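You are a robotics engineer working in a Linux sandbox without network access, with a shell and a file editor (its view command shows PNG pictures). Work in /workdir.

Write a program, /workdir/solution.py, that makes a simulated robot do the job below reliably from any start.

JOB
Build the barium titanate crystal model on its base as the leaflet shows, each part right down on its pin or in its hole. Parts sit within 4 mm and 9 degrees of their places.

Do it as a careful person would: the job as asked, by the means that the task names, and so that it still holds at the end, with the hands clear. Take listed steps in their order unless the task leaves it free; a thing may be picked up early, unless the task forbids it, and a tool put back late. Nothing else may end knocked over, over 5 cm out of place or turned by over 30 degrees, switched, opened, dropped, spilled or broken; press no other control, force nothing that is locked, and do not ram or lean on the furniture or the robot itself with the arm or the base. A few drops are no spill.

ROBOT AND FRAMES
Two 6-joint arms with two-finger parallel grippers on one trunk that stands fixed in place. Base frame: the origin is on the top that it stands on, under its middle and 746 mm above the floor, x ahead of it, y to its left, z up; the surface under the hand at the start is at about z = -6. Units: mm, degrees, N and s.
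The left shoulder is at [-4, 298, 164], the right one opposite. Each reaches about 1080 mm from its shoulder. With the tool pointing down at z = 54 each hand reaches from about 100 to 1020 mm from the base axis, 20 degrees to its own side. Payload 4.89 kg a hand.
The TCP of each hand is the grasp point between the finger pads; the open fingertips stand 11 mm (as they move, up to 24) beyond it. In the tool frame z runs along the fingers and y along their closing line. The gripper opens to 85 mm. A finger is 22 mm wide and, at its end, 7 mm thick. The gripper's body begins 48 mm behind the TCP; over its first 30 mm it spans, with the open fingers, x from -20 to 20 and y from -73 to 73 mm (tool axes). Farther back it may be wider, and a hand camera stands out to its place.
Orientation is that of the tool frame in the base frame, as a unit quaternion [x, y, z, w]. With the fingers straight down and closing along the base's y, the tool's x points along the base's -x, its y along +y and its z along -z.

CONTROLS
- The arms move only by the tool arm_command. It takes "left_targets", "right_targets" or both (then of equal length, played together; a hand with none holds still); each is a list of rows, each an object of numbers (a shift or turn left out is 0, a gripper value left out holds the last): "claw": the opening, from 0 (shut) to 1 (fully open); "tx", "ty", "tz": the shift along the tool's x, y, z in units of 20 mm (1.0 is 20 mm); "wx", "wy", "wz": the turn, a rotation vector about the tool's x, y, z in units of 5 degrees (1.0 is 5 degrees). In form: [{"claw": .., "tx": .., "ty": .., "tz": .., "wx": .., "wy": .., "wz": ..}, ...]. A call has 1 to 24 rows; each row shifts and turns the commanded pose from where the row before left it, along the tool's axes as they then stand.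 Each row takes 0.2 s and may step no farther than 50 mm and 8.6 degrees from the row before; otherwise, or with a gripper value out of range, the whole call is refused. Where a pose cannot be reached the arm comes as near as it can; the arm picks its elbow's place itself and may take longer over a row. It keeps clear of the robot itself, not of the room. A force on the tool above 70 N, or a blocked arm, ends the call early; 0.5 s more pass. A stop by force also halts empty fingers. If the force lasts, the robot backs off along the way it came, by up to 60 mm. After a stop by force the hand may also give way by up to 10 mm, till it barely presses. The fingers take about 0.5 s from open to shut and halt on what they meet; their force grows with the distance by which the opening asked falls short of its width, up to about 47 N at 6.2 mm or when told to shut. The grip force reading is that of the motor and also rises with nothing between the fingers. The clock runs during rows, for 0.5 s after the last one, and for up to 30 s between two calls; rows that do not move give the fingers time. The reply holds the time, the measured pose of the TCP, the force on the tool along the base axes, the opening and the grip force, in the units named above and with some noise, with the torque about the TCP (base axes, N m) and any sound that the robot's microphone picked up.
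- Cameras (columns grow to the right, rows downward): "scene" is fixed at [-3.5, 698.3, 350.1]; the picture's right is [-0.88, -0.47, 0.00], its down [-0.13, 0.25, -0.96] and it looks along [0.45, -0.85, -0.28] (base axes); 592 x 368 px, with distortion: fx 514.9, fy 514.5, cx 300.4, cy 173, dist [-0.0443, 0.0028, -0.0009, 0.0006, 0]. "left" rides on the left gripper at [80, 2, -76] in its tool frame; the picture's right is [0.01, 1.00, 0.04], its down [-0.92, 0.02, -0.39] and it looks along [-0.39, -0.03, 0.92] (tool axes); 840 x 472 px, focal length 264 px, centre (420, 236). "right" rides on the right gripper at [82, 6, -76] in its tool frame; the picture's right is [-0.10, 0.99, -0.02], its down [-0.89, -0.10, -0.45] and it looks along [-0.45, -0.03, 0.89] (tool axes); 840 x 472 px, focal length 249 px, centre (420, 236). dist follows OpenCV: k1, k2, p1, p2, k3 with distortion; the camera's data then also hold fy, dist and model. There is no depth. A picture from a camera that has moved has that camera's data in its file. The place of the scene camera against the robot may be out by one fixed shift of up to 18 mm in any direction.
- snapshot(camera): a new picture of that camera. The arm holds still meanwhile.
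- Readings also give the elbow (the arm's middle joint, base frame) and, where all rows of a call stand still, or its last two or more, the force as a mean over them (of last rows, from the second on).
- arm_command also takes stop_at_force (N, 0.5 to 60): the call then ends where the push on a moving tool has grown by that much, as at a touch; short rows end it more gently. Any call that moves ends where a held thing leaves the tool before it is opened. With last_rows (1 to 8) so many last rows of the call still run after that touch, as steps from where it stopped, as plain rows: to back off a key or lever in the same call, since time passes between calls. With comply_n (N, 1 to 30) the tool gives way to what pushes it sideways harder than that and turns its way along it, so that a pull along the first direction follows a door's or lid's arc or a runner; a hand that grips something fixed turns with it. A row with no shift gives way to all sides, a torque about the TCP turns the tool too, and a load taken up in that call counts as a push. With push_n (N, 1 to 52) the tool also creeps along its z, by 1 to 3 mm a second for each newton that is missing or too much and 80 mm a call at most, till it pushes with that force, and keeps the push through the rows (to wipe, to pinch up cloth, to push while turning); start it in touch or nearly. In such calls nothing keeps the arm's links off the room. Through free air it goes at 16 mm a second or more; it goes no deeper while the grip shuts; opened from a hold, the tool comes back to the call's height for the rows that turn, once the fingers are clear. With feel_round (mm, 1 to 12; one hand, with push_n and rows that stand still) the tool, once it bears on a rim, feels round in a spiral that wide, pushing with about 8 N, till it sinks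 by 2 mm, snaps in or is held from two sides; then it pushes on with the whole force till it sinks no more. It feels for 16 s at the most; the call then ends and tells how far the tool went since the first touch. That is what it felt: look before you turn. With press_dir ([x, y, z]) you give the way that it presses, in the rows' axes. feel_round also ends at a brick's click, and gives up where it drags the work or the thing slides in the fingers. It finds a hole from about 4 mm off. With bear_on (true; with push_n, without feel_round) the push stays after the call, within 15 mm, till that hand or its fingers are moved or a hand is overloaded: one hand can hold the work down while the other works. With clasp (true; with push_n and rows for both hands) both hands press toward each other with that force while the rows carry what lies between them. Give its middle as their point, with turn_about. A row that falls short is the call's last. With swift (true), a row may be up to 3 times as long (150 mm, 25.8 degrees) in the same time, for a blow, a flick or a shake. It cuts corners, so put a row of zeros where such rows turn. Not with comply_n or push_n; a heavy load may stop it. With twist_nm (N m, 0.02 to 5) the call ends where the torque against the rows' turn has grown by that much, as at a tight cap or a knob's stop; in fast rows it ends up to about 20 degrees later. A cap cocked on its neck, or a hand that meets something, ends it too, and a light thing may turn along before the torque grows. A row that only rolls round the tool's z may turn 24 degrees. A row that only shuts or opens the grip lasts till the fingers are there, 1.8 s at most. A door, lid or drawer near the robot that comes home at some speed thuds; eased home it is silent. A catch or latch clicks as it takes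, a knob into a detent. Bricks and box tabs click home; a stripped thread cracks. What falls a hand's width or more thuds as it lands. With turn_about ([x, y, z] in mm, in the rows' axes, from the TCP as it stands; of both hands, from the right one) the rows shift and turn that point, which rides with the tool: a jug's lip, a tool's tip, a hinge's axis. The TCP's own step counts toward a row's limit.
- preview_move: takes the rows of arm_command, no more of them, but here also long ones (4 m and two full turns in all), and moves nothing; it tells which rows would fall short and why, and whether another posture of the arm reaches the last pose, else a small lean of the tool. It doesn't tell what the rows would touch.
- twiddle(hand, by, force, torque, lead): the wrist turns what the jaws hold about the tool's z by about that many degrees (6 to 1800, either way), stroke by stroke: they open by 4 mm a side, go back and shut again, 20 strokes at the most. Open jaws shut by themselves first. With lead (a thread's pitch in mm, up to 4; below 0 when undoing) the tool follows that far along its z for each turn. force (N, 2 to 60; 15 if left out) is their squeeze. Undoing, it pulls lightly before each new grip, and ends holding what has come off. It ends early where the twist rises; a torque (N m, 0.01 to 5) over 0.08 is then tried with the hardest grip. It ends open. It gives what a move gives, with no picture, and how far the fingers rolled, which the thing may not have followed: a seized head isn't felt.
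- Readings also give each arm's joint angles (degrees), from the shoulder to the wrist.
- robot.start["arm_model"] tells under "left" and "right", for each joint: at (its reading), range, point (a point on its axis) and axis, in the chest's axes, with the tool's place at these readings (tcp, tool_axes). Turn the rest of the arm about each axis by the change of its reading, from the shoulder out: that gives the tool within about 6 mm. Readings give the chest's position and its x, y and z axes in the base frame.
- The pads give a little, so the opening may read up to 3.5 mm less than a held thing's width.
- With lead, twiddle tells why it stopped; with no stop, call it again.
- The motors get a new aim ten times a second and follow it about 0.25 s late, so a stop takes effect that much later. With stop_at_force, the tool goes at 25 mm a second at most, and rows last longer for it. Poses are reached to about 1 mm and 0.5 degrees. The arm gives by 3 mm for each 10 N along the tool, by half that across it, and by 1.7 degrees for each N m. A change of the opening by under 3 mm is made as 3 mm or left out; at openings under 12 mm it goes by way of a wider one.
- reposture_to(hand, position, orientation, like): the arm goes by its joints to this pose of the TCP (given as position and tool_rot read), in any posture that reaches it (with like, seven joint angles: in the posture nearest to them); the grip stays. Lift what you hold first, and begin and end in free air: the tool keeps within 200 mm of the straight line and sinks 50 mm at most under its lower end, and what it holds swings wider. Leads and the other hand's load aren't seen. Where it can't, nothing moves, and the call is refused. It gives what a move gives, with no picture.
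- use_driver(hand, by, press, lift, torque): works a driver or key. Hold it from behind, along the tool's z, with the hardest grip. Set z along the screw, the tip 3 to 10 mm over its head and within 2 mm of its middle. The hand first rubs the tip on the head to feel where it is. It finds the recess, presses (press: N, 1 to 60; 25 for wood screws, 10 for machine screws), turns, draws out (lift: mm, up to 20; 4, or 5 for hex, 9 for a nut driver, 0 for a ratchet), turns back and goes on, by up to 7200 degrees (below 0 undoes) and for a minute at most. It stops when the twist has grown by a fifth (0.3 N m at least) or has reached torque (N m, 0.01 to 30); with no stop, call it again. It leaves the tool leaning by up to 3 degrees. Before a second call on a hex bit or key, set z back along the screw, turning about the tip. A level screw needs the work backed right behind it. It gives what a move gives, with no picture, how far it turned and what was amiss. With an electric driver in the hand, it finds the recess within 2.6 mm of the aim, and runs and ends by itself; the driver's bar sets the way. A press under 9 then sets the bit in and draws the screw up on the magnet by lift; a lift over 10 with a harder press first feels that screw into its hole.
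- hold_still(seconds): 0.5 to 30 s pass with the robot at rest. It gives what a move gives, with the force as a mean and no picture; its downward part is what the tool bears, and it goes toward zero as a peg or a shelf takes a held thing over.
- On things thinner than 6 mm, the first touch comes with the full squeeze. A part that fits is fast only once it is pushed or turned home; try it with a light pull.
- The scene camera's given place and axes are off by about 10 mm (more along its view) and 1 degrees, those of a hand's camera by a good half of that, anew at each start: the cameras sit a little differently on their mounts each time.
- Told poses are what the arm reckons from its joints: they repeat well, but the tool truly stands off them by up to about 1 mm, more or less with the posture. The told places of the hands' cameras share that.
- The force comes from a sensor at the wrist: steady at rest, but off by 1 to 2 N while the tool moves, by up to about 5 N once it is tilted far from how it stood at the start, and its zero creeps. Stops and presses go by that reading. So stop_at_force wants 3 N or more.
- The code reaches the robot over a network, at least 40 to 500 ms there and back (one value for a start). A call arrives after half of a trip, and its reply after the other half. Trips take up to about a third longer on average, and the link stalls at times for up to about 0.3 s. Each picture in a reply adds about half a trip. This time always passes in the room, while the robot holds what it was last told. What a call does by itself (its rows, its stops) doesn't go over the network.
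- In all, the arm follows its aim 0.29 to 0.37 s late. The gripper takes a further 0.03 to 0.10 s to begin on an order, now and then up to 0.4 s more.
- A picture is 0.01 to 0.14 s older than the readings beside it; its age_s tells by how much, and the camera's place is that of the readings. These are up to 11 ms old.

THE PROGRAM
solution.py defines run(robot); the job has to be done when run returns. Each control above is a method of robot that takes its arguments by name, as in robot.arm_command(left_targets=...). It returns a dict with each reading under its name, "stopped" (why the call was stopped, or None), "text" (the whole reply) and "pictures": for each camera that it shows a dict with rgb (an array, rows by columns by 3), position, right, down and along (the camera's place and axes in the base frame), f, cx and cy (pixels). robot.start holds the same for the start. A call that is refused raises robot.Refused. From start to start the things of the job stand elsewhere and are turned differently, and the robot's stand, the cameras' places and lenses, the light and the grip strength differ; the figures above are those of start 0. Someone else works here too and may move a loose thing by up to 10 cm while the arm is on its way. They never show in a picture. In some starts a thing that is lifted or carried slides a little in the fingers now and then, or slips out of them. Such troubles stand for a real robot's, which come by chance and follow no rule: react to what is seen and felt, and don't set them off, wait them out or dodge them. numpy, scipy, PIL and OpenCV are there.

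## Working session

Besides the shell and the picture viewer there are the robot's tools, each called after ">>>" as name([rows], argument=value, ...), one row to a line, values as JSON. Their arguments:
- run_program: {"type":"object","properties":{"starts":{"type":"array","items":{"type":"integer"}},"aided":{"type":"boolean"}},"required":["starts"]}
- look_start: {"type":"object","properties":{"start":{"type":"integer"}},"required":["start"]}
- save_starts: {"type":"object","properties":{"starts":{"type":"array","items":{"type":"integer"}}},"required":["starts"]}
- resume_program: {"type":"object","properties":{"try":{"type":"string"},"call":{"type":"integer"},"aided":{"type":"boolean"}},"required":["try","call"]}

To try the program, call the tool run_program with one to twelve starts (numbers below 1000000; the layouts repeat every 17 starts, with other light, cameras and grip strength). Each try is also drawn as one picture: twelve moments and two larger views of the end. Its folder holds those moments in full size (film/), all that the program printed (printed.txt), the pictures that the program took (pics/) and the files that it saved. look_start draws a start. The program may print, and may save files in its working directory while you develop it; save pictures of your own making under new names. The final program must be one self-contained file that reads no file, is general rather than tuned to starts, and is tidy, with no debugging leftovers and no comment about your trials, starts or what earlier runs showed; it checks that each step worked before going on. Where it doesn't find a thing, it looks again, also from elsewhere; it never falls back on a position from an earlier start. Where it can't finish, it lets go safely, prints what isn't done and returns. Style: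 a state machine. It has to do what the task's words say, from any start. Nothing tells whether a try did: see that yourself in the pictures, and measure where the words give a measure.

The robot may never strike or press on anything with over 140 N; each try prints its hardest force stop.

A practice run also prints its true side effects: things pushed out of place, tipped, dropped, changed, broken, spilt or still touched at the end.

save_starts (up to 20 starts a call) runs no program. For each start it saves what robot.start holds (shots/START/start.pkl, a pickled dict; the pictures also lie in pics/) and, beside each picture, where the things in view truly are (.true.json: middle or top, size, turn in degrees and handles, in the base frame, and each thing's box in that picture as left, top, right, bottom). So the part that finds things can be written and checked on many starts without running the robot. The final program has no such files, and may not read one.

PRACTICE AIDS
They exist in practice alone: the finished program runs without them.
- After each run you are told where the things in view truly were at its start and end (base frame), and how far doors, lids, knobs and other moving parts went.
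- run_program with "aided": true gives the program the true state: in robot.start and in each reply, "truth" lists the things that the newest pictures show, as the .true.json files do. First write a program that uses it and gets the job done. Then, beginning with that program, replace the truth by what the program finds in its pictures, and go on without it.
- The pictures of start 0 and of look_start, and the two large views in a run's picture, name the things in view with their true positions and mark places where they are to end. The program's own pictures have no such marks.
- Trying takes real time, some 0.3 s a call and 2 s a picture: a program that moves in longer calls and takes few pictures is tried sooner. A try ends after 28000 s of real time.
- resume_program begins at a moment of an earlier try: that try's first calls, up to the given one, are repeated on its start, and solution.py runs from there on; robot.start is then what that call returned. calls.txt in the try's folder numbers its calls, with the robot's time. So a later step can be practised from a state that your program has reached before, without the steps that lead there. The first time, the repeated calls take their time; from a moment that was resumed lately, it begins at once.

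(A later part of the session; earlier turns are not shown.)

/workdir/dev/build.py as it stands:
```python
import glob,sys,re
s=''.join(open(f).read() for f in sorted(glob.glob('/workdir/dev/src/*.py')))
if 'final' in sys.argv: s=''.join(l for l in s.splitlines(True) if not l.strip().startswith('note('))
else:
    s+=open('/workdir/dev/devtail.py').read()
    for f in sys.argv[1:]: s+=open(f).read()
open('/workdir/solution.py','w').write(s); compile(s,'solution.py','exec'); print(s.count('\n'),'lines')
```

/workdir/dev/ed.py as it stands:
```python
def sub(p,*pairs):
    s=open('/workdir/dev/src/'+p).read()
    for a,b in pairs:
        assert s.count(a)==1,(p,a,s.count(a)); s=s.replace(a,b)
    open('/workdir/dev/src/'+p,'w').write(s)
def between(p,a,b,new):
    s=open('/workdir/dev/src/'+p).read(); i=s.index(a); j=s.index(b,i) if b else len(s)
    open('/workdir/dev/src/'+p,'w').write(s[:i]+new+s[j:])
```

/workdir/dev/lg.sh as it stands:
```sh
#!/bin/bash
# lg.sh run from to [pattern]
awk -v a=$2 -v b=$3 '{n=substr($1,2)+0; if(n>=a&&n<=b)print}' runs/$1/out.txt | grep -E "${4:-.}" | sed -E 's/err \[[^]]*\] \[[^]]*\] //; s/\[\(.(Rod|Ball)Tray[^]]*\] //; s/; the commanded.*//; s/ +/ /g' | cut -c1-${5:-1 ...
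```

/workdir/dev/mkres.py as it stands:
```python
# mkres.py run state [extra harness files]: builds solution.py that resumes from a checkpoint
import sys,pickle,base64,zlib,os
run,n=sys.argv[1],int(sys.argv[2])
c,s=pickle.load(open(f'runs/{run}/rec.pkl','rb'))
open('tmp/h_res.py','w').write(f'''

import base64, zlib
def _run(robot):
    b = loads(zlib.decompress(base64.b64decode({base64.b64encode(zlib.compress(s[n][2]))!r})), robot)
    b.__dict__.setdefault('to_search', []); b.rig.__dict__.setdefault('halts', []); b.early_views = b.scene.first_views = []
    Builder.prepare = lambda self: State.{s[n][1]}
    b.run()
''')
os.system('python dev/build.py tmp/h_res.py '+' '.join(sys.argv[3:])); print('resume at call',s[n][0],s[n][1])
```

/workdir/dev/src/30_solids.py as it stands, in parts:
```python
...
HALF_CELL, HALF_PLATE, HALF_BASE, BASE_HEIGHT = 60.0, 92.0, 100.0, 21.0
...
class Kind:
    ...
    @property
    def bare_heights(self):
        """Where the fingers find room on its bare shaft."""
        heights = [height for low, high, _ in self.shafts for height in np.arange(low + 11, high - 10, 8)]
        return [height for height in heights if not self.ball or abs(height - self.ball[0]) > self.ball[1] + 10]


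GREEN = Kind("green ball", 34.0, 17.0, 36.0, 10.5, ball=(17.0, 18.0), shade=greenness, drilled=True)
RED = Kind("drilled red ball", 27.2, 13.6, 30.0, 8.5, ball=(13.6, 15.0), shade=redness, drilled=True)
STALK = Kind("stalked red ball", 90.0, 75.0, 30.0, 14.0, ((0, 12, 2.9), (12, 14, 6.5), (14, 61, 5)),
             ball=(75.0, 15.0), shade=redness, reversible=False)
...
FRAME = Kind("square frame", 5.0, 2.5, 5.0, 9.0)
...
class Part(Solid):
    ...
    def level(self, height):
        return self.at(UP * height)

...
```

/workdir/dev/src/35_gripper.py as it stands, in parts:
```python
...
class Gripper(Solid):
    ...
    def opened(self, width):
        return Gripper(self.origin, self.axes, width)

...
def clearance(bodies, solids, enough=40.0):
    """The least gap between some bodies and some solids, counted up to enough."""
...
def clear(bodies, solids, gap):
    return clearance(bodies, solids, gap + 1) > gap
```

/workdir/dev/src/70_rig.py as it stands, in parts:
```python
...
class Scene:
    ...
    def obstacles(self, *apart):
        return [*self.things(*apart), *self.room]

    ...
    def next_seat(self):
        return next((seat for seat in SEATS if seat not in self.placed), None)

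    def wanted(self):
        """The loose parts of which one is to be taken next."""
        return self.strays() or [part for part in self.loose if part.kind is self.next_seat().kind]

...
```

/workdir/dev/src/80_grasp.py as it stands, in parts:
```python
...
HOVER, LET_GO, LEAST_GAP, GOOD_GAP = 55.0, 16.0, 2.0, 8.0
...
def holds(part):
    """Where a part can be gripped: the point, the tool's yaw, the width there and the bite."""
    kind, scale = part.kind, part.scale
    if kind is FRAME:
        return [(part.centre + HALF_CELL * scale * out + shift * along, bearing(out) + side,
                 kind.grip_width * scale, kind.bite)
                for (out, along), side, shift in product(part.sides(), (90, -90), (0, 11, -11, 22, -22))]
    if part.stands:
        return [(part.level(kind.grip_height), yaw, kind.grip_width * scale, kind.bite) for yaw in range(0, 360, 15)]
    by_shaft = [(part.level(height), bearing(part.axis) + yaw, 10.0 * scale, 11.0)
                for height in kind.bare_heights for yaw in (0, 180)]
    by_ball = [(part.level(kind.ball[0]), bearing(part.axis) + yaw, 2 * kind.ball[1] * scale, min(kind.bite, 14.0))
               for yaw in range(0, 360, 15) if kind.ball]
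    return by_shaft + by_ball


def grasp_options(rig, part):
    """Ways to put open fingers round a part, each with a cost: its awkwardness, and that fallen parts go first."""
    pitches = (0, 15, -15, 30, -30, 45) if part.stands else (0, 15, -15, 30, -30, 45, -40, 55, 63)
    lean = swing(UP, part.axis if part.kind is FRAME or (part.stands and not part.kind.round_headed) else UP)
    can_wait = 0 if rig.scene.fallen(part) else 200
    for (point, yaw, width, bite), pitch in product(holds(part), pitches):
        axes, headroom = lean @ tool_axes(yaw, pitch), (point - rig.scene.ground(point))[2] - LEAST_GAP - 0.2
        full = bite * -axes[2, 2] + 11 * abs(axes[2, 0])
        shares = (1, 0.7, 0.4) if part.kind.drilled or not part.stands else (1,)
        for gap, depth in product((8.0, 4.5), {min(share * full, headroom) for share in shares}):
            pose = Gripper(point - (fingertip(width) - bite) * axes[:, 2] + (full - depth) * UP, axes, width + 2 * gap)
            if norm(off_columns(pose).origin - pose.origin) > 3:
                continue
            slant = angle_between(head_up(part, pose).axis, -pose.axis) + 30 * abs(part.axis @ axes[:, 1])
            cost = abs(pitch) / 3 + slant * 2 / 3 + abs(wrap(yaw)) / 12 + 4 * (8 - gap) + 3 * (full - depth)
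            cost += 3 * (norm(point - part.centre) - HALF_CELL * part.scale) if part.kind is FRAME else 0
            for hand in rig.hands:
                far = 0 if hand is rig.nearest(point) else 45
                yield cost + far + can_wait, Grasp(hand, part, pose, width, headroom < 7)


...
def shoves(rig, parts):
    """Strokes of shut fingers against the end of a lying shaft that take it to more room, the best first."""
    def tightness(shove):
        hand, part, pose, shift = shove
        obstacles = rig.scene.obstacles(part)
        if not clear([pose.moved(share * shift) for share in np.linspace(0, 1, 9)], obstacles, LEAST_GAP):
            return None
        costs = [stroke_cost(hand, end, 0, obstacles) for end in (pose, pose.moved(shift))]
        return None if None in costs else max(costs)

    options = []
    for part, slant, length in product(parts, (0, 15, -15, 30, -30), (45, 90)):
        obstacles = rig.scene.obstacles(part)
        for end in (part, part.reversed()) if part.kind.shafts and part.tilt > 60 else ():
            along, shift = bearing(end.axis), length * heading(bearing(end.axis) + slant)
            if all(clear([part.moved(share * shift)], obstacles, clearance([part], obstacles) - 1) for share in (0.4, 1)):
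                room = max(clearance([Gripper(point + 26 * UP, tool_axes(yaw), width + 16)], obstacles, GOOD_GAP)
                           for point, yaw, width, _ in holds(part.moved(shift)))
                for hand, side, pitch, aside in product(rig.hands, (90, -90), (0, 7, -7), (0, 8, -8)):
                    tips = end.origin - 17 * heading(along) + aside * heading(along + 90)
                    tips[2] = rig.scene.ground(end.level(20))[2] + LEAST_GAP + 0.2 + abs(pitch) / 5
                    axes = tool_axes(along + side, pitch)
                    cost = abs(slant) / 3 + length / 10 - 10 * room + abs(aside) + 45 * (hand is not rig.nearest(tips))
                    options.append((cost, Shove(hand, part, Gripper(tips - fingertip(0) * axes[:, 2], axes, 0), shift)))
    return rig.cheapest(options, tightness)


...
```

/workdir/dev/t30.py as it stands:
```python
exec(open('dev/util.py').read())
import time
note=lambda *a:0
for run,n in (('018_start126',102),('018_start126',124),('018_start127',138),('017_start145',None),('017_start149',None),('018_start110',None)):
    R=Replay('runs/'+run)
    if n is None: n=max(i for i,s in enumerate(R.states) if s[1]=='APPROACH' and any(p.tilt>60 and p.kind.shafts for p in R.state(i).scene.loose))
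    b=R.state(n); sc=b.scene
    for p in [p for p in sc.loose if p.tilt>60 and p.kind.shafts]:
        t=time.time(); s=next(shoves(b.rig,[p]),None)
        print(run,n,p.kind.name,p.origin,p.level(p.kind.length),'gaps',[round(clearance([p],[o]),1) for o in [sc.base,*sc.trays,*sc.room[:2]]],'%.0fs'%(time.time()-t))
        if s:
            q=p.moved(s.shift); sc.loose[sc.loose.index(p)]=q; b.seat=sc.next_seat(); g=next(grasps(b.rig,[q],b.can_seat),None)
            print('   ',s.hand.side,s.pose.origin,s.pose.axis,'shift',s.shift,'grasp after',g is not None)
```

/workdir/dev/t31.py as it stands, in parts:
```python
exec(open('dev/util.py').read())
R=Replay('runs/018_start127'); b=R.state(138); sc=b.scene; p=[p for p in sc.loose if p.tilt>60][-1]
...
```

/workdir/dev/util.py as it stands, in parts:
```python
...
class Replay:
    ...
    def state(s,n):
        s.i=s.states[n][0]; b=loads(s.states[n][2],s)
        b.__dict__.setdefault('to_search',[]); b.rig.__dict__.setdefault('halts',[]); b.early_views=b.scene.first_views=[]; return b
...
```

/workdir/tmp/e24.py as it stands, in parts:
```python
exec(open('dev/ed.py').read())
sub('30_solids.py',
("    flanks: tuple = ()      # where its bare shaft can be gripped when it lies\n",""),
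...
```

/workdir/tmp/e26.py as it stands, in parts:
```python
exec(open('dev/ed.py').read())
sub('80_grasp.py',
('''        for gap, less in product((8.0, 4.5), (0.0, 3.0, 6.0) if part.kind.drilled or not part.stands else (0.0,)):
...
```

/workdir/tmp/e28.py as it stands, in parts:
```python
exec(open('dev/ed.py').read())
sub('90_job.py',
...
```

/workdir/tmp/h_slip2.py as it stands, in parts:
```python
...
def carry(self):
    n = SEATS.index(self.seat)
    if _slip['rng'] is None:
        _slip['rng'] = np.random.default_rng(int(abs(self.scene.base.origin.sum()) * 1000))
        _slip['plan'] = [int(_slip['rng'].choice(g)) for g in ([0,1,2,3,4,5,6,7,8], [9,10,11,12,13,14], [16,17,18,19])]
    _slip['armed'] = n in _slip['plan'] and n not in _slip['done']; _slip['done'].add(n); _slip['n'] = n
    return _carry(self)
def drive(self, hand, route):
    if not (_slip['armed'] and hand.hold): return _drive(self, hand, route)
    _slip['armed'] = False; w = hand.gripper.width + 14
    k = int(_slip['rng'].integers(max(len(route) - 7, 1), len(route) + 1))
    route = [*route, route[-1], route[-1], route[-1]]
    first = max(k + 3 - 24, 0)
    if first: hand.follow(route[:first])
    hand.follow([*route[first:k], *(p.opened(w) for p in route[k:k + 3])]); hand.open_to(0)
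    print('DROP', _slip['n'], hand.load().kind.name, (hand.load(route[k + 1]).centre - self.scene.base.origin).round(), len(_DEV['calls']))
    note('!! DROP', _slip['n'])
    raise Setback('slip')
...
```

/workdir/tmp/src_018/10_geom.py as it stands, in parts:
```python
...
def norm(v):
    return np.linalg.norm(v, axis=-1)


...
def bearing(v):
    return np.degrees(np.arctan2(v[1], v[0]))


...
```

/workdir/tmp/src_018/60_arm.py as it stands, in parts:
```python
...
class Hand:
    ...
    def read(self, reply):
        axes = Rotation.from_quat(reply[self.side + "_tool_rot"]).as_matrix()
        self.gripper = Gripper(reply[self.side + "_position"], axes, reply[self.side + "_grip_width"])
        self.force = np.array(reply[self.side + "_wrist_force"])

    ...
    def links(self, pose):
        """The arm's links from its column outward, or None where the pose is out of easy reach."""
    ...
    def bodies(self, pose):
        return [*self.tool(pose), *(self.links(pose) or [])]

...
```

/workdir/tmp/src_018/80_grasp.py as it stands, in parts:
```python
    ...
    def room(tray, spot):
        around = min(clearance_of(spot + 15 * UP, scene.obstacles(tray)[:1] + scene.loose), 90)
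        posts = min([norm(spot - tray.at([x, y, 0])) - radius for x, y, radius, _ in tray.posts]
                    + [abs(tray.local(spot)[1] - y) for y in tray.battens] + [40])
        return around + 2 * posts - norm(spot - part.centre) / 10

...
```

>>> resume_program(try="018_start126", call=437, aided=true)

```text
start 126: the program ran to its end; ended at 1086 s after 87 calls; force stops 0; side effects: none; picture: runs/020_start126/film.png
truly, at the start (base frame, mm): crystal model base middle [345.0, 10.0, 10.0], turned -87.0 degrees; green ball middle [400.0, -366.0, 18.0], turned 104.0 degrees; green ball middle [353.0, -343.0, 18.0], turned -136.0 degrees; corner rod middle [408.0, 347.0, 57.0], turned -58.0 degrees; green ball middle [432.0, -266.0, 18.0], turned 173.0 degrees; green ball middle [341.0, -292.0, 18.0], turned 95.0 degrees; corner rod middle [378.0, 337.0, 57.0], turned 64.0 degrees; green ball middle [384.0, -231.0, 18.0], turned 26.0 degrees; green ball middle [335.0, -224.0, 18.0], turned -172.0 degrees; corner rod middle [295.0, 350.0, 57.0], turned -126.0 degrees; green ball middle [380.0, -138.0, 18.0], turned -104.0 degrees; green ball middle [322.0, -174.0, 18.0], turned -80.0 degrees; corner rod middle [236.0, 377.0, 57.0], turned -3.0 degrees; stalked red ball middle [430.0, 418.0, 47.0], turned 89.0 degrees; stalked red ball middle [371.0, 419.0, 47.0], turned 89.0 degrees; stalked red ball middle [294.0, 405.0, 45.0], turned 178.0 degrees
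truly, at the end (base frame, mm): crystal model base middle [345.0, 10.0, 10.0], turned -87.0 degrees; green ball middle [400.0, -366.0, 18.0], turned 104.0 degrees; green ball middle [353.0, -343.0, 18.0], turned -136.0 degrees; corner rod middle [401.0, 72.0, 85.0], turned -58.0 degrees; green ball middle [407.0, -45.0, 29.0], turned 175.0 degrees; green ball middle [341.0, -292.0, 18.0], turned 95.0 degrees; corner rod middle [420.0, 162.0, -2.0], turned -81.0 degrees; green ball middle [290.0, -52.0, 29.0], turned -19.0 degrees; green ball middle [283.0, 65.0, 29.0], turned -143.0 degrees; corner rod middle [283.0, 66.0, 85.0], turned -137.0 degrees; green ball middle [400.0, 72.0, 29.0], turned -105.0 degrees; green ball middle [323.0, -174.0, 18.0], turned -80.0 degrees; corner rod middle [407.0, -45.0, 85.0], turned 27.0 degrees; stalked red ball middle [403.0, 13.0, 58.0], turned 89.0 degrees; stalked red ball middle [342.0, 68.0, 58.0], turned 89.0 degrees; stalked red ball middle [348.0, -49.0, 58.0], turned -152.0 degrees
shove: no corner rod is within reach
shove: no corner rod is within reach
shove: no corner rod is within reach
shove: no corner rod is within reach
Not fitted: corner rod, square frame, green ball, green ball, green ball, green ball
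```

```bash
cd /workdir; dev/lg.sh 020_start126 0 200 'shove|lacking|!!|APPROACH' 200 | head -12; cat > dev/t32.py <<'EOF'
exec(open('dev/util.py').read())
note=lambda *a:0
R=Replay('runs/'+sys.argv[1]); b=R.state(int(sys.argv[2])); rig=b.rig; sc=b.scene; b.seat=sc.next_seat()
def nm(o): return getattr(getattr(o,'kind',0),'name',type(o).__name__)+(str(sc.room.index(o)) if o in sc.room else '')
for p in sc.wanted():
    print(p.kind.name,p.origin,p.level(p.kind.length),{nm(o):round(float(clearance([p],[o])),1) for o in sc.obstacles(p) if clearance([p],[o])<25})
    out=[]
    for c,g in grasp_options(rig,p):
        if g.hand.links(g.pose) is None or not clear(g.hand.bodies(g.pose),[p],LEAST_GAP): continue
        cl=[(round(float(clearance([g.pose,g.pose.opened(g.width)],[o],10)),1),nm(o)) for o in sc.obstacles(p)]
        out.append((min(cl),g.hand.side,g.pose.origin.round(),g.pose.axis,round(g.pose.width)))
    out.sort(key=lambda x:-x[0][0])
    for o in out[:5]: print('  ',*o)
EOF
python dev/t32.py 020_start126 5
```

```text
[0] == APPROACH 14 #1 cpu 0
[2] shove corner rod [346.36 166.03 -1.23] [ 88.14 -18.19 0. ]
[23] [434.5 147.84 -8.19] 4 lacking [] tilted corner rod [337.76 155.67 -2.28] 87.1;
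[23] == APPROACH 14 #5 cpu 20
[25] shove corner rod [392.52 163.83 0.52] [ 41.86 -16.52 0. ]
[44] [434.38 147.31 -7.81] 4 lacking [] tilted corner rod [363.79 153.25 -1.19] 90.0;
[44] == APPROACH 14 #9 cpu 38
[44] !! no corner rod is within reach 
[57] [418.54 161.91 -7.57] 4 lacking [] tilted corner rod [364.91 153.28 -0.99] 90.0;
[57] == APPROACH 14 #14 cpu 58
[57] !! no corner rod is within reach 
[70] [419.62 162.23 -7.37] 4 lacking [] tilted corner rod [365.7 152.99 -1.25] 90.0;
corner rod [337.76 155.67  -2.28] [447.28 171.98   3.32] {'RodTray': -1.5, 'square frame': 16.8, 'Box0': 0.5}
   (-1.8, 'RodTray') left [373. 161.  21.] [-0.49 -0.07 -0.87] 19
   (-1.8, 'RodTray') right [373. 161.  21.] [-0.49 -0.07 -0.87] 19
   (-1.8, 'RodTray') left [373. 161.  21.] [-0.49 -0.07 -0.87] 19
   (-1.8, 'RodTray') right [373. 161.  21.] [-0.49 -0.07 -0.87] 19
   (-2.3, 'RodTray') left [369. 160.  21.] [-0.26 -0.04 -0.97] 19
```

```bash
cd /workdir; cat > tmp/e29.py <<'EOF'
exec(open('dev/ed.py').read())
between('30_solids.py','''    def bare_heights(self):''','''

GREEN = Kind''','''    def bare_spots(self):
        """The heights and widths at which the fingers find room on its shaft and pins."""
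        spots = []
        for low, high, radius in self.shafts:
            heights = [high - 12] if low == 0 else [low + 12] if high == self.length else np.arange(low + 11, high - 10, 8)
            spots += [(height, 2 * radius) for height in heights]
        return [spot for spot in spots if not self.ball or abs(spot[0] - self.ball[0]) > self.ball[1] + 10]
''')
sub('80_grasp.py',
('''bearing(part.axis) + yaw, 10.0 * scale, 11.0)
                for height in kind.bare_heights for yaw in (0, 180)]''','''bearing(part.axis) + yaw, width * scale, 11.0)
                for height, width in kind.bare_spots for yaw in (0, 180)]'''),
('''            cost += 3 * (norm(point - part.centre) - HALF_CELL * part.scale) if part.kind is FRAME else 0
''','''            cost += 3 * (norm(point - part.centre) - HALF_CELL * part.scale) if part.kind is FRAME else 30 * (width < 7)
'''),
("product(parts, (0, 15, -15, 30, -30), (45, 90))","product(parts, (0, 20, -20, 40, -40), (25, 45, 80))"),
("cost = abs(slant) / 3 + length / 10 - 10 * room","cost = abs(length - 45) / 10 - abs(slant) / 5 - 10 * room"))
EOF
python tmp/e29.py; python dev/t32.py 020_start126 5;  python dev/t32.py 020_start126 9; python dev/t30.py 2>&1 | sed 's/np.float64//g'; python dev/mkres.py 018_start126 102 tmp/h_short.py
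```

```text
corner rod [337.76 155.67  -2.28] [447.28 171.98   3.32] {'RodTray': -1.5, 'square frame': 16.8, 'Box0': 0.5}
   (-1.1, 'RodTray') left [348. 157.  21.] [-0.49 -0.07 -0.87] 22
   (-1.1, 'RodTray') right [348. 157.  21.] [-0.49 -0.07 -0.87] 22
   (-1.1, 'RodTray') left [351. 158.  19.] [-0.7  -0.1  -0.71] 15
   (-1.1, 'RodTray') right [351. 158.  19.] [-0.7  -0.1  -0.71] 15
   (-1.1, 'RodTray') left [348. 157.  21.] [-0.49 -0.07 -0.87] 22
corner rod [363.79 153.25  -1.19] [473.3  170.57  -1.19] {'RodTray': 2.5, 'square frame': 21.4, 'Box0': 0.8}
   (3.0, 'Box0') left [469. 170.  19.] [ 0.  0. -1.] 22
   (3.0, 'Box0') right [469. 170.  19.] [ 0.  0. -1.] 22
   (3.0, 'Box0') left [466. 169.  21.] [ 0.26  0.04 -0.97] 22
   (3.0, 'Box0') right [466. 169.  21.] [ 0.26  0.04 -0.97] 22
   (3.0, 'Box0') left [463. 169.  21.] [ 0.49  0.08 -0.87] 22
018_start126 102 corner rod [401.7  169.26  -1.23] [291.02 162.8   -1.23] gaps [40.0, (0.7), 40.0, (0.8), 40.0] 2s
    left [274.34 156.77  19.44] [ 0.01 -0.12 -0.99] shift [ 76.64 -22.94   0.  ] grasp after True
018_start126 124 corner rod [289.53 162.89  -1.32] [400.23 169.1   -1.32] gaps [40.0, (0.8), 40.0, (0.7), 40.0] 1s
    left [272.83 156.9   19.94] [ 0.01 -0.12 -0.99] shift [ 76.59 -23.11   0.  ] grasp after True
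018_start127 138 corner rod [ 361.58 -526.7    21.03] [ 371.58 -418.69   28.99] gaps [40.0, 40.0, (-1.4), (21.4), 40.0] 11s
    right [ 370.91 -544.64   31.81] [-0.12  0.01 -0.99] shift [17.77 17.59  0.  ] grasp after True
018_start127 138 corner rod [ 478.07 -200.64    0.84] [477.57 -91.88   0.84] gaps [(32.3), 40.0, 40.0, (0.0), (4.4)] 12s
017_start145 92 corner rod [ 462.42 -199.75   -2.  ] [ 476.21 -304.64    2.47] gaps [(27.6), 40.0, 40.0, (-3.8), (8.2)] 4s
    right [ 467.56 -322.92   23.87] [ 0.12  0.02 -0.99] shift [-18.43  16.89   0.  ] grasp after False
017_start149 164 corner rod [ 290.65 -147.07    3.34] [ 309.18 -255.02    8.07] gaps [40.0, 40.0, (-7.2), (3.7), 40.0] 30s
018_start110 82 stalked red ball [  56.9  -302.08   -1.06] [ 123.31 -355.75   11.75] gaps [40.0, 40.0, 40.0, (0.2), 40.0] 10s
    left [  45.53 -289.09   22.52] [-0.08 -0.09 -0.99] shift [25.    0.46  0.  ] grasp after True
2257 lines
resume at call 437 APPROACH
```

>>> resume_program(try="018_start126", call=437, aided=true)

```text
start 126: the program ran to its end; ended at 1286 s after 215 calls; force stops 0; side effects: none; picture: runs/021_start126/film.png
truly, at the start (base frame, mm): crystal model base middle [345.0, 10.0, 10.0], turned -87.0 degrees; green ball middle [400.0, -366.0, 18.0], turned 104.0 degrees; green ball middle [353.0, -343.0, 18.0], turned -136.0 degrees; corner rod middle [408.0, 347.0, 57.0], turned -58.0 degrees; green ball middle [432.0, -266.0, 18.0], turned 173.0 degrees; green ball middle [341.0, -292.0, 18.0], turned 95.0 degrees; corner rod middle [378.0, 337.0, 57.0], turned 64.0 degrees; green ball middle [384.0, -231.0, 18.0], turned 26.0 degrees; green ball middle [335.0, -224.0, 18.0], turned -172.0 degrees; corner rod middle [295.0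, 350.0, 57.0], turned -126.0 degrees; green ball middle [380.0, -138.0, 18.0], turned -104.0 degrees; green ball middle [322.0, -174.0, 18.0], turned -80.0 degrees; corner rod middle [236.0, 377.0, 57.0], turned -3.0 degrees; stalked red ball middle [430.0, 418.0, 47.0], turned 89.0 degrees; stalked red ball middle [371.0, 419.0, 47.0], turned 89.0 degrees; stalked red ball middle [294.0, 405.0, 45.0], turned 178.0 degrees
truly, at the end (base frame, mm): crystal model base middle [345.0, 10.0, 10.0], turned -87.0 degrees; green ball middle [290.0, -51.0, 146.0], turned 44.0 degrees; green ball middle [283.0, 66.0, 146.0], turned -141.0 degrees; corner rod middle [401.0, 72.0, 85.0], turned -57.0 degrees; green ball middle [407.0, -45.0, 29.0], turned 175.0 degrees; green ball middle [401.0, 72.0, 146.0], turned 125.0 degrees; corner rod middle [290.0, -52.0, 85.0], turned -38.0 degrees; green ball middle [290.0, -52.0, 29.0], turned -20.0 degrees; green ball middle [283.0, 65.0, 29.0], turned -143.0 degrees; corner rod middle [283.0, 66.0, 85.0], turned -137.0 degrees; green ball middle [400.0, 72.0, 29.0], turned -105.0 degrees; green ball middle [407.0, -45.0, 146.0], turned -125.0 degrees; corner rod middle [407.0, -45.0, 85.0], turned 27.0 degrees; stalked red ball middle [403.0, 13.0, 58.0], turned 89.0 degrees; stalked red ball middle [342.0, 68.0, 58.0], turned 89.0 degrees; stalked red ball middle [348.0, -49.0, 58.0], turned -152.0 degrees
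approach: a green ball is no longer where it was
The model is built.
```

```bash
cd /workdir; sed -e "s/k = int(_slip\['rng'\].integers(max(len(route) - 7, 1), len(route) + 1))/k = int(_slip['rng'].integers(2, len(route)))/" -e 's/(\[0,1,2,3,4,5,6,7,8\], \[9,10,11,12,13,14\], \[16,17,18,19\])/([0,1,2,3,4,10,16,17,18,19], [5,6,7,8,9], [11,12,13,14,15])/' tmp/h_slip2.py > tmp/h_slip3.py; python dev/build.py tmp/h_slip3.py; mkdir -p tmp/src_022; cp dev/src/* tmp/src_022; timeout 300 python dev/fake.py 5 | tail -2
```

```text
2272 lines
v4 v4 The model is built.
5 sim 552 calls 219 cpu 82
```

>>> run_program(starts=[0,1,2,4,5,9,12,14,16], aided=true)

```text
start 0: the program ran to its end; ended at 2610 s after 1442 calls; force stops 0; side effects: cell low on the floor; picture: runs/022_start0/film.png
truly, at the start (base frame, mm): crystal model base middle [344.0, -85.0, 12.0], turned -90.0 degrees; green ball middle [235.0, 273.0, 20.0], turned -36.0 degrees; green ball middle [289.0, 253.0, 20.0], turned -168.0 degrees; corner rod middle [245.0, -411.0, 59.0], turned -99.0 degrees; green ball middle [217.0, 212.0, 20.0], turned 51.0 degrees; green ball middle [318.0, 184.0, 20.0], turned 60.0 degrees; corner rod middle [299.0, -413.0, 59.0], turned -134.0 degrees; green ball middle [306.0, 138.0, 20.0], turned -27.0 degrees; corner rod middle [350.0, -392.0, 59.0], turned 59.0 degrees; green ball middle [307.0, 69.0, 20.0], turned -97.0 degrees; corner rod middle [426.0, -401.0, 60.0], turned -94.0 degrees; stalked red ball middle [242.0, -466.0, 47.0], turned 173.0 degrees; stalked red ball middle [291.0, -452.0, 47.0], turned -66.0 degrees; stalked red ball middle [337.0, -452.0, 47.0], turned -102.0 degrees; stalked red ball middle [412.0, -475.0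, 47.0], turned 101.0 degrees; drilled red ball middle [375.0, 281.0, 17.0], turned 122.0 degrees
truly, at the end (base frame, mm): crystal model base middle [344.0, -85.0, 12.0], turned -91.0 degrees; green ball middle [285.0, -143.0, 31.0], turned 178.0 degrees; corner rod middle [285.0, -143.0, 87.0], turned -113.0 degrees; green ball middle [404.0, -27.0, 148.0], turned 67.0 degrees; green ball middle [287.0, -26.0, 148.0], turned 90.0 degrees; corner rod middle [403.0, -144.0, 87.0], turned -134.0 degrees; green ball middle [287.0, -26.0, 31.0], turned -59.0 degrees; green ball middle [403.0, -144.0, 148.0], turned -72.0 degrees; corner rod middle [403.0, -27.0, 87.0], turned 58.0 degrees; green ball middle [403.0, -27.0, 31.0], turned 37.0 degrees; green ball middle [403.0, -144.0, 31.0], turned -97.0 degrees; corner rod middle [287.0, -26.0, 87.0], turned -95.0 degrees; stalked red ball middle [286.0, -84.0, 60.0], turned 128.0 degrees; stalked red ball middle [344.0, -143.0, 60.0], turned -141.0 degrees; stalked red ball middle [345.0, -26.0, 60.0], turned -117.0 degrees; stalked red ball middle [403.0, -85.0, 60.0], turned 101.0 degrees
DROP 9 blue centre ball [ 38. 257. 188.] 264
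carry: slip
DROP 15 square frame [ -12. -156.  175.] 411
carry: slip
DROP 19 green ball [-63. -28. 190.] 524
carry: slip
shove: no green ball is within reach
shove: no green ball is within reach
shove: no green ball is within reach
shove: no green ball is within reach
shove: no green ball is within reach
shove: no green ball is within reach
shove: no green ball is within reach
shove: no green ball is within reach
Not fitted: green ball

start 1: the program ran to its end; ended at 794 s after 453 calls; force stops 0; side effects: none; picture: runs/022_start1/film.png
truly, at the start (base frame, mm): crystal model base middle [331.0, -85.0, 15.0], turned -91.0 degrees; green ball middle [237.0, -239.0, 23.0], turned 60.0 degrees; green ball middle [309.0, -267.0, 23.0], turned -46.0 degrees; corner rod middle [270.0, 163.0, 62.0], turned -85.0 degrees; green ball middle [226.0, -304.0, 23.0], turned 47.0 degrees; green ball middle [279.0, -335.0, 23.0], turned 112.0 degrees; corner rod middle [326.0, 167.0, 62.0], turned -85.0 degrees; green ball middle [211.0, -386.0, 23.0], turned -53.0 degrees; green ball middle [260.0, -396.0, 23.0], turned -42.0 degrees; corner rod middle [382.0, 172.0, 62.0], turned -85.0 degrees; green ball middle [201.0, -450.0, 23.0], turned -128.0 degrees; green ball middle [262.0, -462.0, 23.0], turned 133.0 degrees; corner rod middle [425.0, 160.0, 60.0], turned -122.0 degrees; stalked red ball middle [279.0, 123.0, 49.0], turned -122.0 degrees; stalked red ball middle [331.0, 107.0, 51.0], turned -85.0 degrees; stalked red ball middle [370.0, 114.0, 49.0], turned -54.0 degrees
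truly, at the end (base frame, mm): crystal model base middle [329.0, -83.0, 15.0], turned -91.0 degrees; green ball middle [386.0, -27.0, 33.0], turned 62.0 degrees; green ball middle [385.0, -139.0, 33.0], turned 0.0 degrees; corner rod middle [270.0, 163.0, 62.0], turned -85.0 degrees; green ball middle [274.0, -26.0, 33.0], turned 43.0 degrees; green ball middle [279.0, -335.0, 23.0], turned 112.0 degrees; corner rod middle [326.0, 168.0, 62.0], turned -85.0 degrees; green ball middle [211.0, -386.0, 23.0], turned -53.0 degrees; green ball middle [260.0, -396.0, 23.0], turned -42.0 degrees; corner rod middle [382.0, 172.0, 62.0], turned -85.0 degrees; green ball middle [201.0, -450.0, 23.0], turned -128.0 degrees; green ball middle [273.0, -138.0, 33.0], turned 108.0 degrees; corner rod middle [424.0, 161.0, 60.0], turned -122.0 degrees; stalked red ball middle [279.0, 123.0, 49.0], turned -122.0 degrees; stalked red ball middle [452.0, -79.0, 8.0], turned 16.0 degrees; stalked red ball middle [386.0, 112.0, 51.0], turned 7.0 degrees
DROP 6 stalked red ball [ 1. 64. 75.] 197
carry: slip
release: the stalked red ball is not seen in its seat
release: the stalked red ball is not seen in its seat
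grasp: the fingers met something beside the stalked red ball
grasp: the fingers met something beside the stalked red ball
grasp: the fingers met something beside the stalked red ball
grasp: the fingers met something beside the stalked red ball
Not fitted: stalked red ball, stalked red ball, stalked red ball, stalked red ball, blue centre ball, drilled red ball, corner rod, corner rod, corner rod, corner rod, square frame, green ball, green ball, green ball, green ball

start 2: the program ran to its end; ended at 1804 s after 1104 calls; force stops 0; side effects: none; picture: runs/022_start2/film.png
truly, at the start (base frame, mm): crystal model base middle [353.0, -24.0, 13.0], turned -88.0 degrees; green ball middle [192.0, 312.0, 21.0], turned -163.0 degrees; green ball middle [249.0, 338.0, 21.0], turned -22.0 degrees; corner rod middle [275.0, -347.0, 60.0], turned -87.0 degrees; green ball middle [190.0, 263.0, 21.0], turned 45.0 degrees; green ball middle [246.0, 256.0, 21.0], turned 2.0 degrees; corner rod middle [331.0, -344.0, 60.0], turned -87.0 degrees; green ball middle [215.0, 183.0, 21.0], turned 133.0 degrees; green ball middle [267.0, 206.0, 21.0], turned -93.0 degrees; corner rod middle [388.0, -341.0, 60.0], turned 163.0 degrees; green ball middle [222.0, 113.0, 21.0], turned -154.0 degrees; green ball middle [284.0, 157.0, 21.0], turned 52.0 degrees; corner rod middle [433.0, -353.0, 58.0], turned 31.0 degrees; stalked red ball middle [278.0, -408.0, 49.0], turned -87.0 degrees; stalked red ball middle [334.0, -406.0, 49.0], turned -87.0 degrees; stalked red ball middle [373.0, -422.0, 47.0], turned 81.0 degrees
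truly, at the end (base frame, mm): crystal model base middle [354.0, -23.0, 13.0], turned -88.0 degrees; green ball middle [192.0, 312.0, 21.0], turned -163.0 degrees; green ball middle [249.0, 338.0, 21.0], turned -22.0 degrees; corner rod middle [274.0, -347.0, 60.0], turned -87.0 degrees; green ball middle [190.0, 263.0, 21.0], turned 45.0 degrees; green ball middle [295.0, 31.0, 31.0], turned -29.0 degrees; corner rod middle [331.0, -344.0, 60.0], turned -87.0 degrees; green ball middle [409.0, 36.0, 31.0], turned 144.0 degrees; green ball middle [354.0, 205.0, 21.0], turned 123.0 degrees; corner rod middle [388.0, -341.0, 60.0], turned 163.0 degrees; green ball middle [413.0, -78.0, 31.0], turned -124.0 degrees; green ball middle [299.0, -82.0, 31.0], turned 4.0 degrees; corner rod middle [433.0, -354.0, 58.0], turned 31.0 degrees; stalked red ball middle [683.0, -207.0, 6.0], turned 145.0 degrees; stalked red ball middle [352.0, 34.0, 60.0], turned -57.0 degrees; stalked red ball middle [411.0, -21.0, 60.0], turned 81.0 degrees
DROP 3 green ball [-61.  63.  76.] 134
carry: slip
DROP 7 stalked red ball [ -4. -85. 157.] 276
carry: slip
release: the stalked red ball is not seen in its seat
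shove: no stalked red ball is within reach
shove: no stalked red ball is within reach
shove: no stalked red ball is within reach
shove: no stalked red ball is within reach
shove: no stalked red ball is within reach
shove: no stalked red ball is within reach
shove: no stalked red ball is within reach
shove: no stalked red ball is within reach
shove: no stalked red ball is within reach
Not fitted: stalked red ball, blue centre ball, drilled red ball, corner rod, corner rod, corner rod, corner rod, square frame, green ball, green ball, green ball, green ball

start 4: the program ran to its end; ended at 726 s after 351 calls; force stops 0; side effects: none; picture: runs/022_start4/film.png
truly, at the start (base frame, mm): crystal model base middle [367.0, -128.0, 17.0], turned -97.0 degrees; green ball middle [272.0, 249.0, 25.0], turned 47.0 degrees; green ball middle [337.0, 245.0, 25.0], turned 45.0 degrees; corner rod middle [223.0, -440.0, 63.0], turned -154.0 degrees; green ball middle [277.0, 203.0, 25.0], turned 55.0 degrees; green ball middle [347.0, 198.0, 25.0], turned 86.0 degrees; corner rod middle [272.0, -459.0, 63.0], turned -70.0 degrees; green ball middle [273.0, 135.0, 25.0], turned 54.0 degrees; green ball middle [342.0, 130.0, 25.0], turned -84.0 degrees; corner rod middle [299.0, -474.0, 63.0], turned 99.0 degrees; green ball middle [268.0, 67.0, 25.0], turned -90.0 degrees; green ball middle [338.0, 63.0, 25.0], turned -86.0 degrees; corner rod middle [368.0, -465.0, 65.0], turned -95.0 degrees; stalked red ball middle [170.0, -513.0, 52.0], turned -173.0 degrees; stalked red ball middle [247.0, -518.0, 54.0], turned -95.0 degrees; stalked red ball middle [305.0, -523.0, 54.0], turned -95.0 degrees
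truly, at the end (base frame, mm): crystal model base middle [366.0, -127.0, 17.0], turned -97.0 degrees; green ball middle [272.0, 249.0, 25.0], turned 47.0 degrees; green ball middle [337.0, 245.0, 25.0], turned 45.0 degrees; corner rod middle [223.0, -440.0, 63.0], turned -154.0 degrees; green ball middle [277.0, 202.0, 25.0], turned 55.0 degrees; green ball middle [347.0, 198.0, 25.0], turned 86.0 degrees; corner rod middle [272.0, -459.0, 63.0], turned -70.0 degrees; green ball middle [431.0, -77.0, 36.0], turned 54.0 degrees; green ball middle [302.0, -178.0, 36.0], turned -84.0 degrees; corner rod middle [299.0, -474.0, 63.0], turned 99.0 degrees; green ball middle [417.0, -192.0, 36.0], turned -90.0 degrees; green ball middle [316.0, -63.0, 36.0], turned -86.0 degrees; corner rod middle [368.0, -465.0, 65.0], turned -95.0 degrees; stalked red ball middle [122.0, -365.0, 9.0], turned 45.0 degrees; stalked red ball middle [424.0, -134.0, 65.0], turned -95.0 degrees; stalked red ball middle [360.0, -185.0, 65.0], turned -50.0 degrees
DROP 8 stalked red ball [-156. -274.  128.] 237
carry: slip
shove: no stalked red ball is within reach
shove: no stalked red ball is within reach
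shove: no stalked red ball is within reach
shove: no stalked red ball is within reach
shove: no stalked red ball is within reach
shove: no stalked red ball is within reach
shove: no stalked red ball is within reach
shove: no stalked red ball is within reach
Not fitted: stalked red ball, blue centre ball, drilled red ball, corner rod, corner rod, corner rod, corner rod, square frame, green ball, green ball, green ball, green ball

start 5: the program ran to its end; ended at 824 s after 359 calls; force stops 0; side effects: none; picture: runs/022_start5/film.png
truly, at the start (base frame, mm): crystal model base middle [302.0, -35.0, 17.0], turned -81.0 degrees; green ball middle [431.0, -370.0, 25.0], turned -178.0 degrees; green ball middle [381.0, -387.0, 25.0], turned -130.0 degrees; corner rod middle [397.0, 276.0, 65.0], turned -140.0 degrees; green ball middle [417.0, -321.0, 25.0], turned -128.0 degrees; green ball middle [362.0, -319.0, 25.0], turned 174.0 degrees; corner rod middle [325.0, 284.0, 67.0], turned 100.0 degrees; green ball middle [384.0, -263.0, 25.0], turned -43.0 degrees; green ball middle [335.0, -264.0, 25.0], turned 0.0 degrees; corner rod middle [266.0, 274.0, 67.0], turned 100.0 degrees; green ball middle [396.0, -207.0, 25.0], turned 16.0 degrees; green ball middle [323.0, -194.0, 25.0], turned -161.0 degrees; corner rod middle [206.0, 264.0, 67.0], turned 100.0 degrees; stalked red ball middle [350.0, 368.0, 53.0], turned 180.0 degrees; stalked red ball middle [314.0, 348.0, 55.0], turned 100.0 degrees; stalked red ball middle [255.0, 338.0, 55.0], turned 100.0 degrees
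truly, at the end (base frame, mm): crystal model base middle [301.0, -31.0, 17.0], turned -82.0 degrees; green ball middle [431.0, -370.0, 25.0], turned -178.0 degrees; green ball middle [352.0, 37.0, 36.0], turned -130.0 degrees; corner rod middle [397.0, 276.0, 65.0], turned -140.0 degrees; green ball middle [417.0, -321.0, 25.0], turned -128.0 degrees; green ball middle [251.0, -99.0, 36.0], turned 144.0 degrees; corner rod middle [325.0, 284.0, 67.0], turned 100.0 degrees; green ball middle [384.0, -263.0, 25.0], turned -43.0 degrees; green ball middle [233.0, 20.0, 36.0], turned 14.0 degrees; corner rod middle [266.0, 274.0, 67.0], turned 100.0 degrees; green ball middle [396.0, -207.0, 25.0], turned 16.0 degrees; green ball middle [369.0, -82.0, 36.0], turned -160.0 degrees; corner rod middle [207.0, 264.0, 67.0], turned 100.0 degrees; stalked red ball middle [361.0, -23.0, 66.0], turned 180.0 degrees; stalked red ball middle [270.0, 317.0, 19.0], turned 90.0 degrees; stalked red ball middle [293.0, 28.0, 66.0], turned 145.0 degrees
DROP 6 stalked red ball [  7. 292. 189.] 197
carry: slip
shove: no stalked red ball is within reach
shove: no stalked red ball is within reach
shove: no stalked red ball is within reach
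shove: no stalked red ball is within reach
shove: no stalked red ball is within reach
shove: no stalked red ball is within reach
shove: no stalked red ball is within reach
shove: no stalked red ball is within reach
shove: no stalked red ball is within reach
Not fitted: stalked red ball, blue centre ball, drilled red ball, corner rod, corner rod, corner rod, corner rod, square frame, green ball, green ball, green ball, green ball

start 9: the program ran to its end; ended at 991 s after 503 calls; force stops 0; side effects: cell side was dropped, not set down; picture: runs/022_start9/film.png
truly, at the start (base frame, mm): crystal model base middle [345.0, -159.0, 14.0], turned -106.0 degrees; green ball middle [259.0, 235.0, 21.0], turned 24.0 degrees; green ball middle [325.0, 236.0, 21.0], turned -167.0 degrees; corner rod middle [247.0, -493.0, 58.0], turned 115.0 degrees; green ball middle [255.0, 170.0, 21.0], turned 19.0 degrees; green ball middle [323.0, 159.0, 21.0], turned 126.0 degrees; corner rod middle [268.0, -470.0, 58.0], turned -13.0 degrees; green ball middle [276.0, 95.0, 21.0], turned -7.0 degrees; green ball middle [338.0, 113.0, 21.0], turned -41.0 degrees; corner rod middle [318.0, -500.0, 58.0], turned 29.0 degrees; green ball middle [278.0, 29.0, 21.0], turned 15.0 degrees; green ball middle [341.0, 53.0, 21.0], turned -125.0 degrees; corner rod middle [359.0, -461.0, 58.0], turned -39.0 degrees; stalked red ball middle [288.0, -547.0, 49.0], turned -77.0 degrees; stalked red ball middle [327.0, -529.0, 48.0], turned 164.0 degrees; stalked red ball middle [383.0, -522.0, 48.0], turned 27.0 degrees
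truly, at the end (base frame, mm): crystal model base middle [350.0, -159.0, 14.0], turned -107.0 degrees; green ball middle [280.0, -197.0, 32.0], turned 38.0 degrees; green ball middle [326.0, 236.0, 21.0], turned -167.0 degrees; corner rod middle [216.0, -482.0, 11.0], turned -111.0 degrees; green ball middle [312.0, -89.0, 32.0], turned 18.0 degrees; green ball middle [323.0, 158.0, 21.0], turned 126.0 degrees; corner rod middle [253.0, -387.0, 25.0], turned -10.0 degrees; green ball middle [419.0, -121.0, 32.0], turned -7.0 degrees; green ball middle [339.0, 112.0, 21.0], turned -41.0 degrees; corner rod middle [318.0, -500.0, 58.0], turned 29.0 degrees; green ball middle [387.0, -228.0, 32.0], turned 16.0 degrees; green ball middle [341.0, 53.0, 21.0], turned -125.0 degrees; corner rod middle [359.0, -461.0, 58.0], turned -39.0 degrees; stalked red ball middle [302.0, -508.0, 16.0], turned 17.0 degrees; stalked red ball middle [403.0, -174.0, 60.0], turned -77.0 degrees; stalked red ball middle [334.0, -212.0, 60.0], turned -136.0 degrees
DROP 6 stalked red ball [ -78. -324.  276.] 284
carry: slip
shove: no stalked red ball is within reach
shove: no stalked red ball is within reach
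shove: no stalked red ball is within reach
shove: no stalked red ball is within reach
shove: no stalked red ball is within reach
shove: no stalked red ball is within reach
shove: no stalked red ball is within reach
shove: no stalked red ball is within reach
shove: no stalked red ball is within reach
Not fitted: stalked red ball, blue centre ball, drilled red ball, corner rod, corner rod, corner rod, corner rod, square frame, green ball, green ball, green ball, green ball

start 12: the program ran to its end; ended at 3424 s after 2029 calls; force stops 0; side effects: none; picture: runs/022_start12/film.png
truly, at the start (base frame, mm): crystal model base middle [336.0, -98.0, 10.0], turned -94.0 degrees; green ball middle [249.0, 291.0, 18.0], turned -15.0 degrees; green ball middle [319.0, 284.0, 18.0], turned 178.0 degrees; corner rod middle [293.0, -372.0, 56.0], turned 31.0 degrees; green ball middle [243.0, 212.0, 18.0], turned 170.0 degrees; green ball middle [309.0, 215.0, 18.0], turned -45.0 degrees; corner rod middle [350.0, -397.0, 58.0], turned -93.0 degrees; green ball middle [296.0, 131.0, 18.0], turned 30.0 degrees; green ball middle [358.0, 133.0, 18.0], turned 43.0 degrees; corner rod middle [407.0, -400.0, 58.0], turned -93.0 degrees; green ball middle [290.0, 74.0, 18.0], turned -165.0 degrees; green ball middle [340.0, 85.0, 18.0], turned 86.0 degrees; corner rod middle [465.0, -403.0, 58.0], turned -93.0 degrees; stalked red ball middle [272.0, -464.0, 45.0], turned 87.0 degrees; stalked red ball middle [341.0, -474.0, 45.0], turned 11.0 degrees; stalked red ball middle [404.0, -462.0, 46.0], turned -93.0 degrees
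truly, at the end (base frame, mm): crystal model base middle [335.0, -99.0, 10.0], turned -95.0 degrees; green ball middle [249.0, 291.0, 18.0], turned -15.0 degrees; green ball middle [320.0, 285.0, 18.0], turned -176.0 degrees; corner rod middle [387.0, -162.0, 83.0], turned 60.0 degrees; green ball middle [388.0, -161.0, 28.0], turned 171.0 degrees; green ball middle [397.0, -46.0, 28.0], turned -46.0 degrees; corner rod middle [397.0, -46.0, 83.0], turned -93.0 degrees; green ball middle [273.0, -152.0, 28.0], turned 31.0 degrees; green ball middle [357.0, 133.0, 18.0], turned 43.0 degrees; corner rod middle [282.0, -36.0, 84.0], turned -93.0 degrees; green ball middle [282.0, -37.0, 28.0], turned 165.0 degrees; green ball middle [340.0, 85.0, 18.0], turned 86.0 degrees; corner rod middle [273.0, -154.0, 84.0], turned -94.0 degrees; stalked red ball middle [277.0, -95.0, 57.0], turned 87.0 degrees; stalked red ball middle [330.0, -156.0, 57.0], turned 71.0 degrees; stalked red ball middle [340.0, -39.0, 57.0], turned -123.0 degrees
DROP 1 green ball [-14. 376.  76.] 93
carry: slip
DROP 6 stalked red ball [  4.  58. 132.] 344
carry: slip
DROP 15 square frame [  0.  -0. 168.] 1108
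carry: slip
shove: no square frame is within reach
shove: no square frame is within reach
shove: no square frame is within reach
shove: no square frame is within reach
shove: no square frame is within reach
shove: no square frame is within reach
shove: no square frame is within reach
shove: no square frame is within reach
Not fitted: square frame, green ball, green ball, green ball, green ball

start 14: the program ran to its end; ended at 1708 s after 820 calls; force stops 0; side effects: none; picture: runs/022_start14/film.png
truly, at the start (base frame, mm): crystal model base middle [387.0, 14.0, 13.0], turned -100.0 degrees; green ball middle [300.0, -152.0, 21.0], turned 66.0 degrees; green ball middle [375.0, -149.0, 21.0], turned 126.0 degrees; corner rod middle [265.0, 242.0, 61.0], turned -1.0 degrees; green ball middle [279.0, -220.0, 21.0], turned 51.0 degrees; green ball middle [331.0, -231.0, 21.0], turned 166.0 degrees; corner rod middle [312.0, 252.0, 63.0], turned -88.0 degrees; green ball middle [259.0, -288.0, 21.0], turned -8.0 degrees; green ball middle [331.0, -287.0, 21.0], turned -31.0 degrees; corner rod middle [387.0, 245.0, 61.0], turned 120.0 degrees; green ball middle [210.0, -351.0, 21.0], turned 173.0 degrees; green ball middle [308.0, -377.0, 21.0], turned 96.0 degrees; corner rod middle [421.0, 244.0, 61.0], turned -86.0 degrees; stalked red ball middle [257.0, 168.0, 50.0], turned -12.0 degrees; stalked red ball middle [315.0, 187.0, 52.0], turned -88.0 degrees; stalked red ball middle [375.0, 188.0, 52.0], turned -88.0 degrees
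truly, at the end (base frame, mm): crystal model base middle [387.0, 14.0, 13.0], turned -100.0 degrees; green ball middle [458.0, 63.0, 154.0], turned 67.0 degrees; green ball middle [458.0, 62.0, 32.0], turned 82.0 degrees; corner rod middle [338.0, 84.0, 91.0], turned -1.0 degrees; green ball middle [437.0, -57.0, 154.0], turned 52.0 degrees; green ball middle [436.0, -57.0, 32.0], turned -146.0 degrees; corner rod middle [317.0, -36.0, 91.0], turned -119.0 degrees; green ball middle [317.0, -35.0, 32.0], turned 10.0 degrees; green ball middle [338.0, 84.0, 32.0], turned 34.0 degrees; corner rod middle [458.0, 62.0, 91.0], turned 120.0 degrees; green ball middle [317.0, -36.0, 154.0], turned -52.0 degrees; green ball middle [338.0, 84.0, 154.0], turned -25.0 degrees; corner rod middle [437.0, -57.0, 91.0], turned -68.0 degrees; stalked red ball middle [398.0, 73.0, 63.0], turned -11.0 degrees; stalked red ball middle [447.0, 3.0, 63.0], turned -88.0 degrees; stalked red ball middle [327.0, 24.0, 63.0], turned -103.0 degrees
DROP 4 green ball [ -19. -268.  102.] 151
carry: slip
DROP 9 blue centre ball [  0.  -0. 183.] 279
carry: slip
shove: no corner rod is within reach
shove: no corner rod is within reach
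DROP 15 square frame [ -7.  32. 180.] 621
carry: slip
carry: the right arm was stopped on its way
The model is built.

start 16: the program ran to its end; ended at 1737 s after 812 calls; force stops 0; side effects: cell side was dropped, not set down; picture: runs/022_start16/film.png
truly, at the start (base frame, mm): crystal model base middle [323.0, -129.0, 13.0], turned -96.0 degrees; green ball middle [282.0, 254.0, 22.0], turned -89.0 degrees; green ball middle [355.0, 257.0, 22.0], turned -71.0 degrees; corner rod middle [196.0, -461.0, 62.0], turned 48.0 degrees; green ball middle [282.0, 193.0, 22.0], turned 48.0 degrees; green ball middle [338.0, 187.0, 22.0], turned -72.0 degrees; corner rod middle [263.0, -447.0, 64.0], turned -94.0 degrees; green ball middle [250.0, 135.0, 22.0], turned -10.0 degrees; green ball middle [322.0, 118.0, 22.0], turned -61.0 degrees; corner rod middle [308.0, -457.0, 62.0], turned 27.0 degrees; green ball middle [229.0, 41.0, 22.0], turned 61.0 degrees; green ball middle [305.0, 48.0, 22.0], turned 161.0 degrees; corner rod middle [387.0, -434.0, 62.0], turned 90.0 degrees; stalked red ball middle [258.0, -513.0, 52.0], turned -94.0 degrees; stalked red ball middle [319.0, -517.0, 52.0], turned -94.0 degrees; stalked red ball middle [380.0, -522.0, 52.0], turned -94.0 degrees
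truly, at the end (base frame, mm): crystal model base middle [323.0, -129.0, 13.0], turned -96.0 degrees; green ball middle [282.0, 254.0, 22.0], turned -89.0 degrees; green ball middle [391.0, -75.0, 33.0], turned -71.0 degrees; corner rod middle [196.0, -461.0, 62.0], turned 48.0 degrees; green ball middle [282.0, 193.0, 22.0], turned 48.0 degrees; green ball middle [256.0, -183.0, 33.0], turned -72.0 degrees; corner rod middle [263.0, -447.0, 64.0], turned -94.0 degrees; green ball middle [269.0, -62.0, 33.0], turned -10.0 degrees; green ball middle [378.0, -197.0, 33.0], turned -61.0 degrees; corner rod middle [308.0, -457.0, 62.0], turned 27.0 degrees; green ball middle [229.0, 41.0, 22.0], turned 61.0 degrees; green ball middle [305.0, 48.0, 22.0], turned 161.0 degrees; corner rod middle [373.0, -435.0, 11.0], turned 64.0 degrees; stalked red ball middle [317.0, -190.0, 64.0], turned 116.0 degrees; stalked red ball middle [339.0, 63.0, 15.0], turned 1.0 degrees; stalked red ball middle [330.0, -68.0, 64.0], turned -79.0 degrees
DROP 7 stalked red ball [ -7. -61. 296.] 220
carry: slip
release: the stalked red ball is not seen in its seat
shove: no stalked red ball is within reach
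shove: no stalked red ball is within reach
release: the stalked red ball is not seen in its seat
Not fitted: stalked red ball, blue centre ball, drilled red ball, corner rod, corner rod, corner rod, corner rod, square frame, green ball, green ball, green ball, green ball
```

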